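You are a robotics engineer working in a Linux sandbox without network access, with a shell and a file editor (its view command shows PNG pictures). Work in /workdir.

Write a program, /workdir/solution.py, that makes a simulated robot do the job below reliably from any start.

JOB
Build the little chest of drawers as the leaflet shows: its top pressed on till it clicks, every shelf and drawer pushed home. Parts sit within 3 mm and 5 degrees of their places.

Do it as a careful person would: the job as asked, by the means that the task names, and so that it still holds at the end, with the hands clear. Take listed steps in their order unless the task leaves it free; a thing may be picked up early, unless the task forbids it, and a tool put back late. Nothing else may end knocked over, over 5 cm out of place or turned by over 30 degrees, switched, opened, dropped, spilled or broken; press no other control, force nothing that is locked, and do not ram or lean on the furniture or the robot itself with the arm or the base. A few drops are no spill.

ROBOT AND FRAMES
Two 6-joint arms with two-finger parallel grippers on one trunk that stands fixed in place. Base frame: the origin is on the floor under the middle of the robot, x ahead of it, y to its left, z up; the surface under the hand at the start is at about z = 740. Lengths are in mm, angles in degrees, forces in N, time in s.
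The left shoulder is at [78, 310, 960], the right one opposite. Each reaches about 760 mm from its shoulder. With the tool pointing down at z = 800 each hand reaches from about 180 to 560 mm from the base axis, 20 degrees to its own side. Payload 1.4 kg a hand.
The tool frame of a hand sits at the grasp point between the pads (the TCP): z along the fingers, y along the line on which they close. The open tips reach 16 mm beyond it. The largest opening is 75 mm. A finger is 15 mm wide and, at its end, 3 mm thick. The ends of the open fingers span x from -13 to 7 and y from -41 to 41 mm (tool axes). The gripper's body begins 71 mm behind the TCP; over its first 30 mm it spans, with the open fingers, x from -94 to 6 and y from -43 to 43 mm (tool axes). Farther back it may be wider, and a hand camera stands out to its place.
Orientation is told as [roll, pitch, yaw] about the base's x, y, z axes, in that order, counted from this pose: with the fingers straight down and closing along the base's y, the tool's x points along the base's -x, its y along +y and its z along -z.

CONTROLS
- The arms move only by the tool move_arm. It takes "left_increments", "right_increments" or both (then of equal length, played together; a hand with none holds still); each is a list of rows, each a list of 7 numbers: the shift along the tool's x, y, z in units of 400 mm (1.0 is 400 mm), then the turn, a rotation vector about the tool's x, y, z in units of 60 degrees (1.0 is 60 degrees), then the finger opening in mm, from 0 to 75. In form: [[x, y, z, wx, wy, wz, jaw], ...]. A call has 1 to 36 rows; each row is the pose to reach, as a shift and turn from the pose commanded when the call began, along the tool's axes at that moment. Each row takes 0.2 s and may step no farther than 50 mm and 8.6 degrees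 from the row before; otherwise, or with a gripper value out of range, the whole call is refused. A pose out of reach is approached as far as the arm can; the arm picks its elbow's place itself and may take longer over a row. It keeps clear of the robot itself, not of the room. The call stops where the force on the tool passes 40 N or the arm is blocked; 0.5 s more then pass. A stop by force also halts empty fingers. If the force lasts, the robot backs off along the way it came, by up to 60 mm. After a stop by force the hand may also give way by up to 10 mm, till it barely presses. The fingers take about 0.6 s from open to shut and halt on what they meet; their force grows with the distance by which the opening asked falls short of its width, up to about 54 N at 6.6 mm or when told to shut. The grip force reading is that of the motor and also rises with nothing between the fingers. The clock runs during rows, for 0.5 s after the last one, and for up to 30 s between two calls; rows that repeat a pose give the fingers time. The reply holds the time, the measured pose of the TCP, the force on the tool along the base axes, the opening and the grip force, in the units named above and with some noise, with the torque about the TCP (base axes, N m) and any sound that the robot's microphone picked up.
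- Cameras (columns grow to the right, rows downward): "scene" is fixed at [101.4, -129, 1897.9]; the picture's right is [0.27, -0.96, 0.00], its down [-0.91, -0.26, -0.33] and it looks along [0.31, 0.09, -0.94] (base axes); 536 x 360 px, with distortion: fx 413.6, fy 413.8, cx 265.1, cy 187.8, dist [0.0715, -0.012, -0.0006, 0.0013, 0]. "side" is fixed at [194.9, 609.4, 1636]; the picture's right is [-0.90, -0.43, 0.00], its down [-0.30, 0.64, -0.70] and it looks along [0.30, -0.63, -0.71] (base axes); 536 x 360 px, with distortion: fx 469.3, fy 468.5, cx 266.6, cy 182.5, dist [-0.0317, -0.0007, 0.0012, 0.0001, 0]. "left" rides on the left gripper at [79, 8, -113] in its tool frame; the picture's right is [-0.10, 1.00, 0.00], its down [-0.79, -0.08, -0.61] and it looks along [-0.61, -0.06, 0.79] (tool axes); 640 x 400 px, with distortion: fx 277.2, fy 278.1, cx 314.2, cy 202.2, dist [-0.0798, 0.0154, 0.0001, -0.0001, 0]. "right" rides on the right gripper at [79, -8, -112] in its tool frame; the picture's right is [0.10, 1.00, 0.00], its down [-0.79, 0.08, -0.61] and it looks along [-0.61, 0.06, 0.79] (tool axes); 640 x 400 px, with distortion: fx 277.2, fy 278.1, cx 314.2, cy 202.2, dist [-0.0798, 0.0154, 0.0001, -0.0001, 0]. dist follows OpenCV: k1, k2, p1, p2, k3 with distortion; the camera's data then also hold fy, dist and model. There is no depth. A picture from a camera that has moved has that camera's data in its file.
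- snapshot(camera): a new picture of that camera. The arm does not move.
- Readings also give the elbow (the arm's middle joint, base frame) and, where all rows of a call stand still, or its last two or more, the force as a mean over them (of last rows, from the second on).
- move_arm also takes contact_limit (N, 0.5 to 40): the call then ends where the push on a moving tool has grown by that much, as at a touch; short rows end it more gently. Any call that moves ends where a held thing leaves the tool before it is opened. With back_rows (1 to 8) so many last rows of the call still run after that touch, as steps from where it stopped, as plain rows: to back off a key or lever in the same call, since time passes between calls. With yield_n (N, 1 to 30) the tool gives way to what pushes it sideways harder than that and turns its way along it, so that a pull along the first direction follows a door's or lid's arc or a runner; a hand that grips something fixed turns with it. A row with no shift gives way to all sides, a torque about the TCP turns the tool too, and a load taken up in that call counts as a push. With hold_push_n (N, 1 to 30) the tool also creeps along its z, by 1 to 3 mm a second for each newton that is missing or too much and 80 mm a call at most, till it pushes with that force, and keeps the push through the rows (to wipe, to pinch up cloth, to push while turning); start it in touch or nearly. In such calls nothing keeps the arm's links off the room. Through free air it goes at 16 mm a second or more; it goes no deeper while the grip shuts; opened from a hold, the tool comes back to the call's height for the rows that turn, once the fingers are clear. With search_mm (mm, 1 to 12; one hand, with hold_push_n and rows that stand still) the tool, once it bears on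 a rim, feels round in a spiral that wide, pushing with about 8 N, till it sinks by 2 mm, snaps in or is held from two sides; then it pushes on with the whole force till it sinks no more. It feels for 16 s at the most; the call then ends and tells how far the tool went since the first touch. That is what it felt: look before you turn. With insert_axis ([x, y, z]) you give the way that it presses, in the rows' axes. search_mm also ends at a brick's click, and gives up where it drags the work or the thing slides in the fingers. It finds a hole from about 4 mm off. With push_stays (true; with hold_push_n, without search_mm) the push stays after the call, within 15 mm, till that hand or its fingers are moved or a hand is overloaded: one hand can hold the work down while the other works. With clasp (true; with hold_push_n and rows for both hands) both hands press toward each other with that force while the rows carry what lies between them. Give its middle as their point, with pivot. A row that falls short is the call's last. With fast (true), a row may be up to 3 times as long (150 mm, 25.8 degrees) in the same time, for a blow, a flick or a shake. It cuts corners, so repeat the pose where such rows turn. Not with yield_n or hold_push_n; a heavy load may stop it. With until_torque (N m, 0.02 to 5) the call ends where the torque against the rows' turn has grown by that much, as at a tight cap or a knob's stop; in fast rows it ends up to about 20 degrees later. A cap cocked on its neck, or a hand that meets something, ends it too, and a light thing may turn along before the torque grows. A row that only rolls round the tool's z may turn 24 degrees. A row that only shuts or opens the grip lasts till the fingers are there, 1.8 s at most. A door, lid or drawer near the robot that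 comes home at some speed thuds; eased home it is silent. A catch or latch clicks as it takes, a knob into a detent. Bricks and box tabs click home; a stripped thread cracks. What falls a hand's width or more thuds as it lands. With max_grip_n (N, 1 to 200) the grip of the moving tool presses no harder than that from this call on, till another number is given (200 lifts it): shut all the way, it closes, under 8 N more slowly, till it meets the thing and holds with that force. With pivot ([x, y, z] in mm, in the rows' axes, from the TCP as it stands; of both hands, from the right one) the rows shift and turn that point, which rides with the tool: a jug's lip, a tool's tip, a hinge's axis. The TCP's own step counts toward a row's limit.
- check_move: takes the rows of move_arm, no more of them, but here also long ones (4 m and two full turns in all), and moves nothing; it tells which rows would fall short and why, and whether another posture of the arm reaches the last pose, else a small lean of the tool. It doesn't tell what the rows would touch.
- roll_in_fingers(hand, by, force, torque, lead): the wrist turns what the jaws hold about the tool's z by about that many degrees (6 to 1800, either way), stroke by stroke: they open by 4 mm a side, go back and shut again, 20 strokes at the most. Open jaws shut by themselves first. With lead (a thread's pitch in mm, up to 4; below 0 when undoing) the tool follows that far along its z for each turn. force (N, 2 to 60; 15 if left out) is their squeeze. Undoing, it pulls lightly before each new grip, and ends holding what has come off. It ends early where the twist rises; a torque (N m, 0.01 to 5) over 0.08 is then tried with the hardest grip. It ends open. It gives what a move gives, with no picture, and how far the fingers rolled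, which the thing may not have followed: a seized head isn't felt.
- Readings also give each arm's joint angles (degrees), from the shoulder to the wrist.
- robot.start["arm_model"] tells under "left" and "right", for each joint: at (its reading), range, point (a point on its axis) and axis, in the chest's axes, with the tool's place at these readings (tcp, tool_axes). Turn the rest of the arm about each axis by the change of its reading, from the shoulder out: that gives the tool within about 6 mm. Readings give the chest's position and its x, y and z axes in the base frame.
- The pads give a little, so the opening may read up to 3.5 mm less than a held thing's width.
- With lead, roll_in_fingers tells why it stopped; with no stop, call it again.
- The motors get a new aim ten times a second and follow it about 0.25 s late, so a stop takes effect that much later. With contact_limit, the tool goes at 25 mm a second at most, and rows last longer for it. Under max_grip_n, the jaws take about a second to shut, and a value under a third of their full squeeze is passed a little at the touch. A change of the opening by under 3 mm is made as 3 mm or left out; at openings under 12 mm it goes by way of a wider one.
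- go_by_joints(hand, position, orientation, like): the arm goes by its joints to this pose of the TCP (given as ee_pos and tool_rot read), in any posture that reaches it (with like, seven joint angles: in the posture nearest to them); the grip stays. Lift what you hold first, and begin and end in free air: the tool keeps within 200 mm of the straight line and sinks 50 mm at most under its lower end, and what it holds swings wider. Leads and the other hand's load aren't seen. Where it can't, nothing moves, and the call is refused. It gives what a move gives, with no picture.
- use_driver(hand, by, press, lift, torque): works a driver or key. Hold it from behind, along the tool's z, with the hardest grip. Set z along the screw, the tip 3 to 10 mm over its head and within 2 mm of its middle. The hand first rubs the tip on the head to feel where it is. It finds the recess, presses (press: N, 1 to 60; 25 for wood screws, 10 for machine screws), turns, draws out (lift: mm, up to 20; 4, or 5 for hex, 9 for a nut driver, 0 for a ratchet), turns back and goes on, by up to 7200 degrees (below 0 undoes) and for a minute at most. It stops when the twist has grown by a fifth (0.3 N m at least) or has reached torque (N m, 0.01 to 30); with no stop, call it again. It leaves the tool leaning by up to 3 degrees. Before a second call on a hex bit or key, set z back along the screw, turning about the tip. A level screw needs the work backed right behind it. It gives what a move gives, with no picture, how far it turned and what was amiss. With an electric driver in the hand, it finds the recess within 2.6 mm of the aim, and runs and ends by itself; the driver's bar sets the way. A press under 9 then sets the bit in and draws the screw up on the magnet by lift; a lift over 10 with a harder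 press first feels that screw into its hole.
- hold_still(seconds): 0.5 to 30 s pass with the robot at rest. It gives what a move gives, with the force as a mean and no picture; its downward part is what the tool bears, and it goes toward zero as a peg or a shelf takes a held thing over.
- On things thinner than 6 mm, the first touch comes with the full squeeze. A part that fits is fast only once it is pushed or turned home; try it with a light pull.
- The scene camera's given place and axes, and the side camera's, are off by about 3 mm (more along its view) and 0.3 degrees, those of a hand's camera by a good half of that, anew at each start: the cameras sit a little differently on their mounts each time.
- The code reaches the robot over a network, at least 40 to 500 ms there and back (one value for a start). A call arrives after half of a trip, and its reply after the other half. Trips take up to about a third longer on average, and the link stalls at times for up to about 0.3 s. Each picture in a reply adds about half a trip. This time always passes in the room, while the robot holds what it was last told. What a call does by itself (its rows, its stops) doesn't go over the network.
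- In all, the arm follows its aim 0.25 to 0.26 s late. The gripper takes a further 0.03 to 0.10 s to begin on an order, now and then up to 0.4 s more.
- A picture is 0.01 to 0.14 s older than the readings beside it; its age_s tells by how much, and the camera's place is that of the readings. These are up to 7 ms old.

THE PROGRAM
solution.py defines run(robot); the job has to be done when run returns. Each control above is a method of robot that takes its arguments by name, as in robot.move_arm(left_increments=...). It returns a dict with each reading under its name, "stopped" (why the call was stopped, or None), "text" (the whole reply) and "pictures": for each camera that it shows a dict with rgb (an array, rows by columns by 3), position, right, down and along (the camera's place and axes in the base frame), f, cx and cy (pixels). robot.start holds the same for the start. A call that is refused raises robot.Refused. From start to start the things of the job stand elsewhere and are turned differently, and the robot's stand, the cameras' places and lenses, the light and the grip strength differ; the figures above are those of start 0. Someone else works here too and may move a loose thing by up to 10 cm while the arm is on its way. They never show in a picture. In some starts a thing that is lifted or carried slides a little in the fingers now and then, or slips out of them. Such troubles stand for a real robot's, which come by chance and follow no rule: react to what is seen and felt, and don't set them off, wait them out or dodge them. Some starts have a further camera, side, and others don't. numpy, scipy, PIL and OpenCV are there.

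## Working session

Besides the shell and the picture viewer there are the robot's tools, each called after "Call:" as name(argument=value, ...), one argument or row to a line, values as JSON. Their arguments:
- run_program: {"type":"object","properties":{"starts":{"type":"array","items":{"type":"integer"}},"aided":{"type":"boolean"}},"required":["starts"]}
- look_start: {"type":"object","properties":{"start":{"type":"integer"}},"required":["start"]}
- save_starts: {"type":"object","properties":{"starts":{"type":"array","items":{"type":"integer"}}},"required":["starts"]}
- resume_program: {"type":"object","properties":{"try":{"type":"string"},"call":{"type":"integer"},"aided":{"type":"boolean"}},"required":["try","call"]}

Start 0 reads:
clock: 0.0
left_ee_pos: [276.5, 445.0, 973.5]
left_tool_rot: [0.6, 0.6, 0.3]
left_ft_force: [0.5, -0.5, -0.7]
left_ft_torque: [0.03, 0.02, 0.02]
left_finger_gap: 74.9
left_grip_force: 0.1
left_joint angles: [-28.6, 5.9, 0.0, 100.0, 74.4, 90.9, -28.4]
left_elbow: [100.9, 322.9, 1223.0]
right_ee_pos: [247.7, -480.2, 974.1]
right_tool_rot: [-0.4, 0.0, -0.2]
right_ft_force: [-0.2, 0.3, 0.5]
right_ft_torque: [-0.01, 0.0, 0.03]
right_finger_gap: 74.9
right_grip_force: 0.1
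right_joint angles: [-37.7, 4.5, 0.0, 101.3, 74.0, 90.3, -37.5]
right_elbow: [92.1, -324.9, 1222.9]
chest position: [0.1, -0.0, 960.1]
chest axes: [[1.0, 0.0, 0.0], [0.0, 1.0, 0.0], [0.0, 0.0, 1.0]]
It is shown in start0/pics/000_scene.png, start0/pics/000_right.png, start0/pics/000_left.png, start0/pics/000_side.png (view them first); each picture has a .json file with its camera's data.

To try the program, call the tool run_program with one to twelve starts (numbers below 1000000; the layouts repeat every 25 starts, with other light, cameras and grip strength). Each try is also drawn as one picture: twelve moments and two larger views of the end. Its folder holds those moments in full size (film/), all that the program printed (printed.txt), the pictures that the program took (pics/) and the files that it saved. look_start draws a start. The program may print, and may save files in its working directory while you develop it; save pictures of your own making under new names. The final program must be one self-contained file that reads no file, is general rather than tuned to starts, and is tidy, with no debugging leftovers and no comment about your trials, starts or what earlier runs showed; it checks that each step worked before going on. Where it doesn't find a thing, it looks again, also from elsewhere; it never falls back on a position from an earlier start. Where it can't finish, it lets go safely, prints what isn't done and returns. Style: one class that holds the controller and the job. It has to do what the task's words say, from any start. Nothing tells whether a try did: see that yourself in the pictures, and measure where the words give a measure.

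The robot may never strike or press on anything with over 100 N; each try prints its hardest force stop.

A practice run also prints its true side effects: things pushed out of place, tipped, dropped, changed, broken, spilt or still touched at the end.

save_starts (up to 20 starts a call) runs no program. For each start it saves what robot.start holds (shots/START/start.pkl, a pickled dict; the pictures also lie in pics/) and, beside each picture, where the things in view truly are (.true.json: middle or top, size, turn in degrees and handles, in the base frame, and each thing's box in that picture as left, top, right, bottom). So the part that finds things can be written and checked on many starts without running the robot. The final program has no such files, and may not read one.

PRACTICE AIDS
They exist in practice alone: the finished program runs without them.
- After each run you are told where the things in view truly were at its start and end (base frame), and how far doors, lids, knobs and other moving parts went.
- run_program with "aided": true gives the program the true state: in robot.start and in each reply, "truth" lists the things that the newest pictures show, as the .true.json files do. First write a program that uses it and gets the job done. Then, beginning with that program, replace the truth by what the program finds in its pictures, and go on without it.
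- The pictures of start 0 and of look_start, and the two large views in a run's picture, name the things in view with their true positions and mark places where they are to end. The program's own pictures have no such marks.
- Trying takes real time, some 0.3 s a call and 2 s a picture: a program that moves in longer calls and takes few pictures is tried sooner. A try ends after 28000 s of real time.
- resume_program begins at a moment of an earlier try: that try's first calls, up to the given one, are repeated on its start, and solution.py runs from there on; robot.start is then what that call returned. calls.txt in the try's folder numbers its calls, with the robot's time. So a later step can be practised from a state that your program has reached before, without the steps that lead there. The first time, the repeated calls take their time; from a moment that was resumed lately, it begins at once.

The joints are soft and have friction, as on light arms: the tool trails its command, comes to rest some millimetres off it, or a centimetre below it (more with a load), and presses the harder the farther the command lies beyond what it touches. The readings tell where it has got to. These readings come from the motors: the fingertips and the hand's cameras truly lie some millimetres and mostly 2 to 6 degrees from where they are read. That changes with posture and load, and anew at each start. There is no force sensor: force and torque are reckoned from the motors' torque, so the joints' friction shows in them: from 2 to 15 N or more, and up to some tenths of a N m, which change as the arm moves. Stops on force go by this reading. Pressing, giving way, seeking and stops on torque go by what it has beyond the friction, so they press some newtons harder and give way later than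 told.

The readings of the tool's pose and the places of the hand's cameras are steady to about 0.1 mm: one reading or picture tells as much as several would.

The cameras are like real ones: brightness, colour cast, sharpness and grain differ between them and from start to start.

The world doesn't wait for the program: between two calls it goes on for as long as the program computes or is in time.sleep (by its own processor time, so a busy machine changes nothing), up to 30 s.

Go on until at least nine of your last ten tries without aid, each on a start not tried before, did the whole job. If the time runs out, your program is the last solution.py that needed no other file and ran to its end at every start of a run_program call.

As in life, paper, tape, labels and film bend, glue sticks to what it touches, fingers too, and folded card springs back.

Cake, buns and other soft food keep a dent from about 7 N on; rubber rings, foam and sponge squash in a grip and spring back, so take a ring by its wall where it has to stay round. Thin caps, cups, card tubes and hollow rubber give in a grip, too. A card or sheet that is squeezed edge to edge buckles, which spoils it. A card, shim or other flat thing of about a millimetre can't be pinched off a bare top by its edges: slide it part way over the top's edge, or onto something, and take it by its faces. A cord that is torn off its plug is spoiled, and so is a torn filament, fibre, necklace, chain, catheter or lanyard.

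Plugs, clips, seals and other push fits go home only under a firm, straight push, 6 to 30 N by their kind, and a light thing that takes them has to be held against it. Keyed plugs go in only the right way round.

```bash
cd /workdir; ls -laR . | head -50; nproc; python3 --version; pip list 2>/dev/null | head -50
```

```text
.:
total 16
drwxr-xr-x  4 agent agent 4096 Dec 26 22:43 .
drwxr-xr-x 22 root  root  4096 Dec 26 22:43 ..
drwxr-xr-x  2 agent agent 4096 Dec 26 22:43 pics
drwxr-xr-x  3 agent agent 4096 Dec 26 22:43 start0

./pics:
total 8
drwxr-xr-x 2 agent agent 4096 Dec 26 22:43 .
drwxr-xr-x 4 agent agent 4096 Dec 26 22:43 ..

./start0:
total 12
drwxr-xr-x 3 agent agent 4096 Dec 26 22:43 .
drwxr-xr-x 4 agent agent 4096 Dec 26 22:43 ..
drwxr-xr-x 2 agent agent 4096 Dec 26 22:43 pics

./start0/pics:
total 1464
drwxr-xr-x 2 agent agent   4096 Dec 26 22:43 .
drwxr-xr-x 3 agent agent   4096 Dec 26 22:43 ..
-rw-r--r-- 1 agent agent    274 Jan  1  1970 000_left.json
-rw-r--r-- 1 agent agent 429324 Jan  1  1970 000_left.png
-rw-r--r-- 1 agent agent    277 Jan  1  1970 000_right.json
-rw-r--r-- 1 agent agent 407507 Jan  1  1970 000_right.png
-rw-r--r-- 1 agent agent    274 Jan  1  1970 000_scene.json
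-rw-r--r-- 1 agent agent 311355 Jan  1  1970 000_scene.png
-rw-r--r-- 1 agent agent    276 Jan  1  1970 000_side.json
-rw-r--r-- 1 agent agent 318100 Jan  1  1970 000_side.png
2
Python 3.13.15
```

View /workdir/start0/pics/000_scene.png

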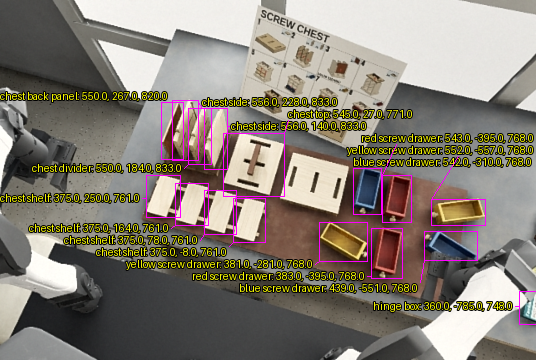

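View /workdir/start0/pics/000_side.png

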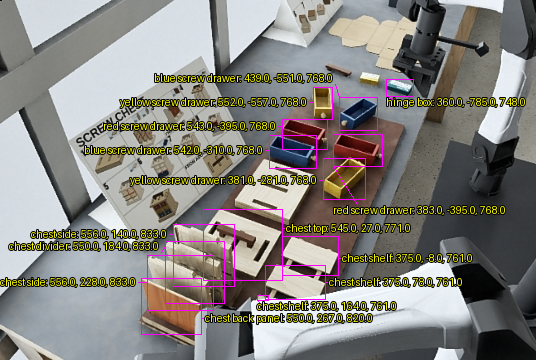

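View /workdir/start0/pics/000_left.png

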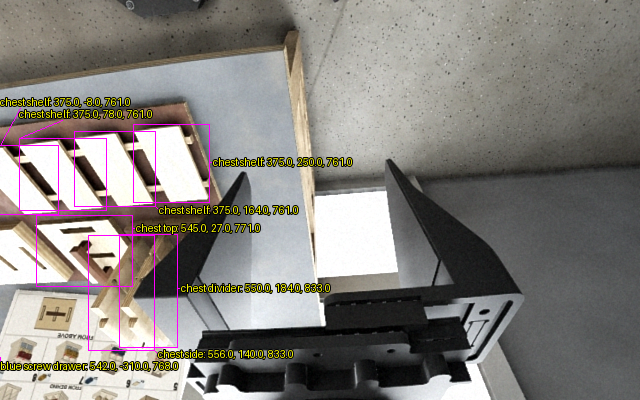

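View /workdir/start0/pics/000_right.png

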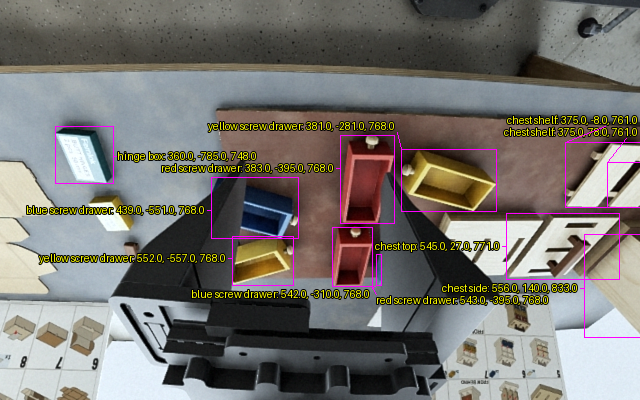

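Call:
save_starts(
  starts=[0,1,2,3,4,5,6,7,8,9,10,11,12],
)

```text
shots/0: start.pkl, pics/000_scene.true.json, pics/000_right.true.json, pics/000_left.true.json, pics/000_side.true.json
shots/1: start.pkl, pics/000_scene.true.json, pics/000_right.true.json, pics/000_left.true.json, pics/000_side.true.json
shots/2: start.pkl, pics/000_scene.true.json, pics/000_right.true.json, pics/000_left.true.json, pics/000_side.true.json
shots/3: start.pkl, pics/000_scene.true.json, pics/000_right.true.json, pics/000_left.true.json, pics/000_side.true.json
shots/4: start.pkl, pics/000_scene.true.json, pics/000_right.true.json, pics/000_left.true.json, pics/000_side.true.json
shots/5: start.pkl, pics/000_scene.true.json, pics/000_right.true.json, pics/000_left.true.json, pics/000_side.true.json
shots/6: start.pkl, pics/000_scene.true.json, pics/000_right.true.json, pics/000_left.true.json, pics/000_side.true.json
shots/7: start.pkl, pics/000_scene.true.json, pics/000_right.true.json, pics/000_left.true.json, pics/000_side.true.json
shots/8: start.pkl, pics/000_scene.true.json, pics/000_right.true.json, pics/000_left.true.json, pics/000_side.true.json
shots/9: start.pkl, pics/000_scene.true.json, pics/000_right.true.json, pics/000_left.true.json, pics/000_side.true.json
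shots/10: start.pkl, pics/000_scene.true.json, pics/000_right.true.json, pics/000_left.true.json, pics/000_side.true.json
shots/11: start.pkl, pics/000_scene.true.json, pics/000_right.true.json, pics/000_left.true.json, pics/000_side.true.json
shots/12: start.pkl, pics/000_scene.true.json, pics/000_right.true.json, pics/000_left.true.json, pics/000_side.true.json
```

```bash
cd /workdir; cat start0/pics/*.json; python3 -c "
import numpy, scipy, cv2, PIL
print(numpy.__version__, scipy.__version__, cv2.__version__, PIL.__version__)
"; python3 -c "import matplotlib; print(matplotlib.__version__)"; python3 -c "import mujoco"; python3 -c "import torch"; python3 -c "import sklearn"; free -g; which gcc g++
```

```text
{"position": [198.8, 451.4, 1086.0], "right": [0.0929, 0.9956, 0.0096], "down": [0.7939, -0.08, 0.6027], "along": [0.6009, -0.0484, -0.7979], "f": 277.2, "cx": 314.2, "cy": 202.2, "fy": 278.1, "dist": [-0.0798, 0.0154, 0.0001, -0.0001, 0], "model": "radial", "age_s": 0.022}{"position": [169.8, -486.8, 1086.9], "right": [-0.0944, 0.9955, -0.0073], "down": [0.7875, 0.0791, 0.6112], "along": [0.6091, 0.0519, -0.7914], "f": 277.2, "cx": 314.2, "cy": 202.2, "fy": 278.1, "dist": [-0.0798, 0.0154, 0.0001, -0.0001, 0], "model": "radial", "age_s": 0.022}{"position": [101.4, -129.0, 1897.9], "right": [0.2714, -0.9625, 0.0], "down": [-0.9095, -0.2565, -0.3271], "along": [0.3148, 0.0888, -0.945], "f": 413.6, "cx": 265.1, "cy": 187.8, "fy": 413.8, "dist": [0.0715, -0.012, -0.0006, 0.0013, 0], "model": "radial", "age_s": 0.016}{"position": [194.9, 609.4, 1636.0], "right": [-0.9039, -0.4277, 0.0], "down": [-0.3045, 0.6435, -0.7023], "along": [0.3004, -0.6348, -0.7119], "f": 469.3, "cx": 266.6, "cy": 182.5, "fy": 468.5, "dist": [-0.0317, -0.0007, 0.0012, 0.0001, 0], "model": "radial",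 "age_s": 0.012}2.3.5 1.16.1 4.12.0 12.3.0
               total        used        free      shared  buff/cache   available
Mem:               3           0           3           0           0           3
Swap:              0           0           0Traceback (most recent call last):
  File "<string>", line 1, in <module>
    import matplotlib; print(matplotlib.__version__)
    ^^^^^^^^^^^^^^^^^
ModuleNotFoundError: No module named 'matplotlib'
Traceback (most recent call last):
  File "<string>", line 1, in <module>
    import torch
ModuleNotFoundError: No module named 'torch'
Traceback (most recent call last):
  File "<string>", line 1, in <module>
    import sklearn
ModuleNotFoundError: No module named 'sklearn'
which: no gcc in (/usr/local/sbin:/usr/local/bin:/usr/sbin:/usr/bin:/sbin:/bin)
which: no g++ in (/usr/local/sbin:/usr/local/bin:/usr/sbin:/usr/bin:/sbin:/bin)
```

Call:
save_starts(
  starts=[13,14,15,16,17,18,19,20,21,22,23,24],
)

```text
shots/13: start.pkl, pics/000_scene.true.json, pics/000_right.true.json, pics/000_left.true.json, pics/000_side.true.json
shots/14: start.pkl, pics/000_scene.true.json, pics/000_right.true.json, pics/000_left.true.json, pics/000_side.true.json
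shots/15: start.pkl, pics/000_scene.true.json, pics/000_right.true.json, pics/000_left.true.json, pics/000_side.true.json
shots/16: start.pkl, pics/000_scene.true.json, pics/000_right.true.json, pics/000_left.true.json, pics/000_side.true.json
shots/17: start.pkl, pics/000_scene.true.json, pics/000_right.true.json, pics/000_left.true.json, pics/000_side.true.json
shots/18: start.pkl, pics/000_scene.true.json, pics/000_right.true.json, pics/000_left.true.json, pics/000_side.true.json
shots/19: start.pkl, pics/000_scene.true.json, pics/000_right.true.json, pics/000_left.true.json, pics/000_side.true.json
shots/20: start.pkl, pics/000_scene.true.json, pics/000_right.true.json, pics/000_left.true.json, pics/000_side.true.json
shots/21: start.pkl, pics/000_scene.true.json, pics/000_right.true.json, pics/000_left.true.json, pics/000_side.true.json
shots/22: start.pkl, pics/000_scene.true.json, pics/000_right.true.json, pics/000_left.true.json, pics/000_side.true.json
shots/23: start.pkl, pics/000_scene.true.json, pics/000_right.true.json, pics/000_left.true.json, pics/000_side.true.json
shots/24: start.pkl, pics/000_scene.true.json, pics/000_right.true.json, pics/000_left.true.json, pics/000_side.true.json
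```

```bash
cd /workdir; ls -R shots/0; cat shots/0/pics/000_scene.true.json; echo; python3 -c "
import pickle
d=pickle.load(open('shots/0/start.pkl','rb'))
for k,v in d.items():
    if k=='pictures':
        for c,p in v.items(): print(c,{a:(b.shape if a=='rgb' else b) for a,b in p.items()})
    else: print(k,':',v)
"; python3 -c "import mujoco; print(mujoco.__version__)"
```

```text
shots/0:
pics
start.pkl

shots/0/pics:
000_left.json
000_left.png
000_left.true.json
000_right.json
000_right.png
000_right.true.json
000_scene.json
000_scene.png
000_scene.true.json
000_side.json
000_side.png
000_side.true.json
{"time_s": 0.0, "things": [{"name": "chest side", "centre": [556.0, 228.0, 833.0], "size": [12.0, 128.0, 163.0], "yaw": -90.0, "tilt": 0, "foot_top_z": [751.0, 914.0], "box": [172, 100, 198, 160]}, {"name": "chest divider", "centre": [550.0, 184.0, 833.0], "size": [12.0, 116.0, 163.0], "yaw": -90.0, "tilt": 0, "foot_top_z": [751.0, 914.0], "box": [188, 108, 211, 164]}, {"name": "chest side", "centre": [556.0, 140.0, 833.0], "size": [12.0, 128.0, 163.0], "yaw": -90.0, "tilt": 0, "foot_top_z": [751.0, 914.0], "box": [204, 108, 227, 169]}, {"name": "chest back panel", "centre": [550.0, 267.0, 820.0], "size": [127.0, 6.0, 130.0], "yaw": 0.0, "tilt": 2, "foot_top_z": [755.0, 885.0], "box": [161, 102, 183, 159]}, {"name": "chest shelf", "centre": [375.0, 250.0, 761.0], "size": [60.0, 116.0, 6.0], "yaw": -90.0, "tilt": 0, "foot_top_z": [758.0, 764.0], "box": [146, 175, 180, 217]}, {"name": "chest shelf", "centre": [375.0, 164.0, 761.0], "size": [60.0, 116.0, 6.0], "yaw": -90.0, "tilt": 0, "foot_top_z": [758.0, 764.0], "box": [175, 183, 208, 225]}, {"name": "chest shelf", "centre": [375.0, 78.0, 761.0], "size": [60.0, 116.0, 6.0], "yaw": -90.0, "tilt": 0, "foot_top_z": [758.0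, 764.0], "box": [204, 190, 236, 234]}, {"name": "chest shelf", "centre": [375.0, -8.0, 761.0], "size": [60.0, 116.0, 6.0], "yaw": -90.0, "tilt": 0, "foot_top_z": [758.0, 764.0], "box": [233, 198, 265, 242]}, {"name": "blue screw drawer", "centre": [439.0, -551.0, 768.0], "size": [52.0, 130.0, 38.0], "yaw": 160.0, "tilt": 0, "foot_top_z": [749.0, 787.0], "box": [424, 231, 477, 260]}, {"name": "blue screw drawer", "centre": [542.0, -310.0, 768.0], "size": [52.0, 130.0, 38.0], "yaw": -90.0, "tilt": 0, "foot_top_z": [749.0, 787.0], "box": [353, 168, 381, 214]}, {"name": "yellow screw drawer", "centre": [381.0, -281.0, 768.0], "size": [52.0, 130.0, 38.0], "yaw": -16.0, "tilt": 0, "foot_top_z": [749.0, 787.0], "box": [319, 222, 367, 261]}, {"name": "yellow screw drawer", "centre": [552.0, -557.0, 768.0], "size": [52.0, 130.0, 38.0], "yaw": -156.0, "tilt": 0, "foot_top_z": [749.0, 787.0], "box": [431, 199, 485, 225]}, {"name": "red screw drawer", "centre": [543.0, -395.0, 768.0], "size": [52.0, 130.0, 38.0], "yaw": -90.0, "tilt": 0, "foot_top_z": [749.0, 787.0], "box": [382, 175, 411, 222]}, {"name": "red screw drawer", "centre": [383.0, -395.0, 768.0], "size": [52.0, 130.0, 38.0], "yaw": -90.0, "tilt": 0, "foot_top_z": [749.0, 787.0], "box": [371, 228, 402, 278]}, {"name": "chest top", "centre": [545.0, 27.0, 771.0], "size": [168.0, 140.0, 44.0], "yaw": 0.0, "tilt": 0, "foot_top_z": [749.0, 793.0], "box": [223, 133, 284, 196]}, {"name": "hinge box", "centre": [360.0, -785.0, 748.0], "size": [75.0, 45.0, 16.0], "yaw": -6.0, "tilt": 0, "foot_top_z": [740.0, 756.0], "box": [519, 291, 547, 324]}]}
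stopped : None
text : clock: 0.0
left_ee_pos: [276.5, 445.0, 973.5]
left_tool_rot: [0.6, 0.6, 0.3]
left_ft_force: [0.5, -0.5, -0.7]
left_ft_torque: [0.03, 0.02, 0.02]
left_finger_gap: 74.9
left_grip_force: 0.1
left_joint angles: [-28.6, 5.9, 0.0, 100.0, 74.4, 90.9, -28.4]
left_elbow: [100.9, 322.9, 1223.0]
right_ee_pos: [247.7, -480.2, 974.1]
right_tool_rot: [-0.4, 0.0, -0.2]
right_ft_force: [-0.2, 0.3, 0.5]
right_ft_torque: [-0.01, 0.0, 0.03]
right_finger_gap: 74.9
right_grip_force: 0.1
right_joint angles: [-37.7, 4.5, 0.0, 101.3, 74.0, 90.3, -37.5]
right_elbow: [92.1, -324.9, 1222.9]
chest position: [0.1, -0.0, 960.1]
chest axes: [[1.0, 0.0, 0.0], [0.0, 1.0, 0.0], [0.0, 0.0, 1.0]]
clock : 0.0
left_ee_pos : [276.5, 445.0, 973.5]
left_tool_rot : [0.6, 0.6, 0.3]
left_ft_force : [0.5, -0.5, -0.7]
left_ft_torque : [0.03, 0.02, 0.02]
left_finger_gap : 74.9
left_grip_force : 0.1
left_joint angles : [-28.6, 5.9, 0.0, 100.0, 74.4, 90.9, -28.4]
left_elbow : [100.9, 322.9, 1223.0]
right_ee_pos : [247.7, -480.2, 974.1]
right_tool_rot : [-0.4, 0.0, -0.2]
right_ft_force : [-0.2, 0.3, 0.5]
right_ft_torque : [-0.01, 0.0, 0.03]
right_finger_gap : 74.9
right_grip_force : 0.1
right_joint angles : [-37.7, 4.5, 0.0, 101.3, 74.0, 90.3, -37.5]
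right_elbow : [92.1, -324.9, 1222.9]
chest position : [0.1, -0.0, 960.1]
chest axes : [[1.0, 0.0, 0.0], [0.0, 1.0, 0.0], [0.0, 0.0, 1.0]]
scene {'position': array([ 101.4, -129. , 1897.9]), 'right': array([ 0.2714, -0.9625,  0.    ]), 'down': array([-0.9095, -0.2565, -0.3271]), 'along': array([ 0.3148,  0.0888, -0.945 ]), 'f': 413.6, 'cx': 265.1, 'cy': 187.8, 'fy': 413.8, 'dist': array([ 0.0715, -0.012 , -0.0006,  0.0013,  0.    ]), 'model': 'radial', 'age_s': 0.016, 'rgb': (360, 536, 3)}
right {'position': array([ 169.8, -486.8, 1086.9]), 'right': array([-0.0944,  0.9955, -0.0073]), 'down': array([0.7875, 0.0791, 0.6112]), 'along': array([ 0.6091,  0.0519, -0.7914]), 'f': 277.2, 'cx': 314.2, 'cy': 202.2, 'fy': 278.1, 'dist': array([-0.0798,  0.0154,  0.0001, -0.0001,  0.    ]), 'model': 'radial', 'age_s': 0.022, 'rgb': (400, 640, 3)}
left {'position': array([ 198.8,  451.4, 1086. ]), 'right': array([0.0929, 0.9956, 0.0096]), 'down': array([ 0.7939, -0.08  ,  0.6027]), 'along': array([ 0.6009, -0.0484, -0.7979]), 'f': 277.2, 'cx': 314.2, 'cy': 202.2, 'fy': 278.1, 'dist': array([-0.0798,  0.0154,  0.0001, -0.0001,  0.    ]), 'model': 'radial', 'age_s': 0.022, 'rgb': (400, 640, 3)}
side {'position': array([ 194.9,  609.4, 1636. ]), 'right': array([-0.9039, -0.4277,  0.    ]), 'down': array([-0.3045,  0.6435, -0.7023]), 'along': array([ 0.3004, -0.6348, -0.7119]), 'f': 469.3, 'cx': 266.6, 'cy': 182.5, 'fy': 468.5, 'dist': array([-0.0317, -0.0007,  0.0012,  0.0001,  0.    ]), 'model': 'radial', 'age_s': 0.012, 'rgb': (360, 536, 3)}
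arm_model : {'left': {'at': [-28.64, 5.91, 0.0, 99.95, 74.38, 90.86, -28.38], 'range': [[-148.0, 173.0], [-88.0, 118.0], [0.0, 0.0], [2.0, 175.0], [-88.0, 88.0], [2.0, 178.0], [-118.0, 118.0]], 'point': [[60.0, 300.0, -40.9], [77.6, 309.6, 0.0], [77.6, 309.6, 0.0], [101.4, 322.6, 262.6], [322.7, 443.4, 253.3], [357.0, 462.2, 179.2], [322.0, 443.7, 144.1]], 'axis': [[0.0, 0.0, -1.0], [-0.4792, 0.8777, 0.0], [0.0, 0.0, 0.0], [-0.4792, 0.8777, 0.0], [-0.4792, 0.8777, 0.0], [0.8777, 0.4792, -0.0042], [0.0109, -0.0112, 0.9999]], 'slides': [False, False, False, False, False, False, False], 'tcp': [276.6, 444.9, 13.5], 'tool_axes': [[-0.9999, -0.0045, 0.0109], [-0.0044, 0.9999, 0.0113], [-0.0109, 0.0112, -0.9999]]}, 'right': {'at': [-37.7, 4.52, 0.0, 101.27, 74.0, 90.34, -37.51], 'range': [[-148.0, 173.0], [-88.0, 118.0], [0.0, 0.0], [2.0, 175.0], [-88.0, 88.0], [2.0, 178.0], [-118.0, 118.0]], 'point': [[60.0, -300.0, -40.9], [75.8, -312.2, 0.0], [75.8, -312.2, 0.0], [92.3, -324.9, 263.2], [291.8, -479.1, 254.2], [323.2, -503.4, 180.4], [291.9, -479.5, 144.9]], 'axis': [[0.0, 0.0, 1.0], [0.6115, 0.7913, 0.0], [0.0, 0.0, 0.0], [0.6115, 0.7913, 0.0], [0.6115, 0.7913, 0.0], [-0.7913, 0.6115, -0.0036], [-0.0008, -0.0069, -1.0]], 'slides': [False, False, False, False, False, False, False], 'tcp': [247.8, -480.3, 14.0], 'tool_axes': [[-1.0, 0.0033, 0.0007], [0.0033, 1.0, -0.0069], [-0.0008, -0.0069, -1.0]]}}
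3.10.0
```

```bash
cd /workdir; mkdir -p tmp; cat > mont.py <<'E'
import sys, cv2, numpy as np
def mont(files, out, cols=3, scale=1.0, labels=None):
    ims=[cv2.imread(f) if isinstance(f,str) else f for f in files]
    ims=[cv2.resize(i,None,fx=scale,fy=scale,interpolation=cv2.INTER_CUBIC if scale>1 else cv2.INTER_AREA) for i in ims]
    h=max(i.shape[0] for i in ims); w=max(i.shape[1] for i in ims)
    rows=(len(ims)+cols-1)//cols
    M=np.zeros((rows*h,cols*w,3),np.uint8)
    for k,i in enumerate(ims):
        r,c=divmod(k,cols); M[r*h:r*h+i.shape[0],c*w:c*w+i.shape[1]]=i
        l=labels[k] if labels else (files[k][-30:] if isinstance(files[k],str) else str(k))
        cv2.putText(M,l,(c*w+3,r*h+14),0,0.45,(0,0,255),1)
    cv2.imwrite(out,M)
if __name__=='__main__':
    mont(sys.argv[4:],sys.argv[1],int(sys.argv[2]),float(sys.argv[3]))
E
python3 mont.py tmp/a.png 3 1 $(for i in 0 1 2 3 4 5 6 7 8; do echo shots/$i/pics/000_scene.png; done)
python3 mont.py tmp/b.png 1 3 shots/0/pics/000_scene.png
python3 mont.py tmp/c.png 1 3 shots/0/pics/000_side.png
```

```text
(no output)
```

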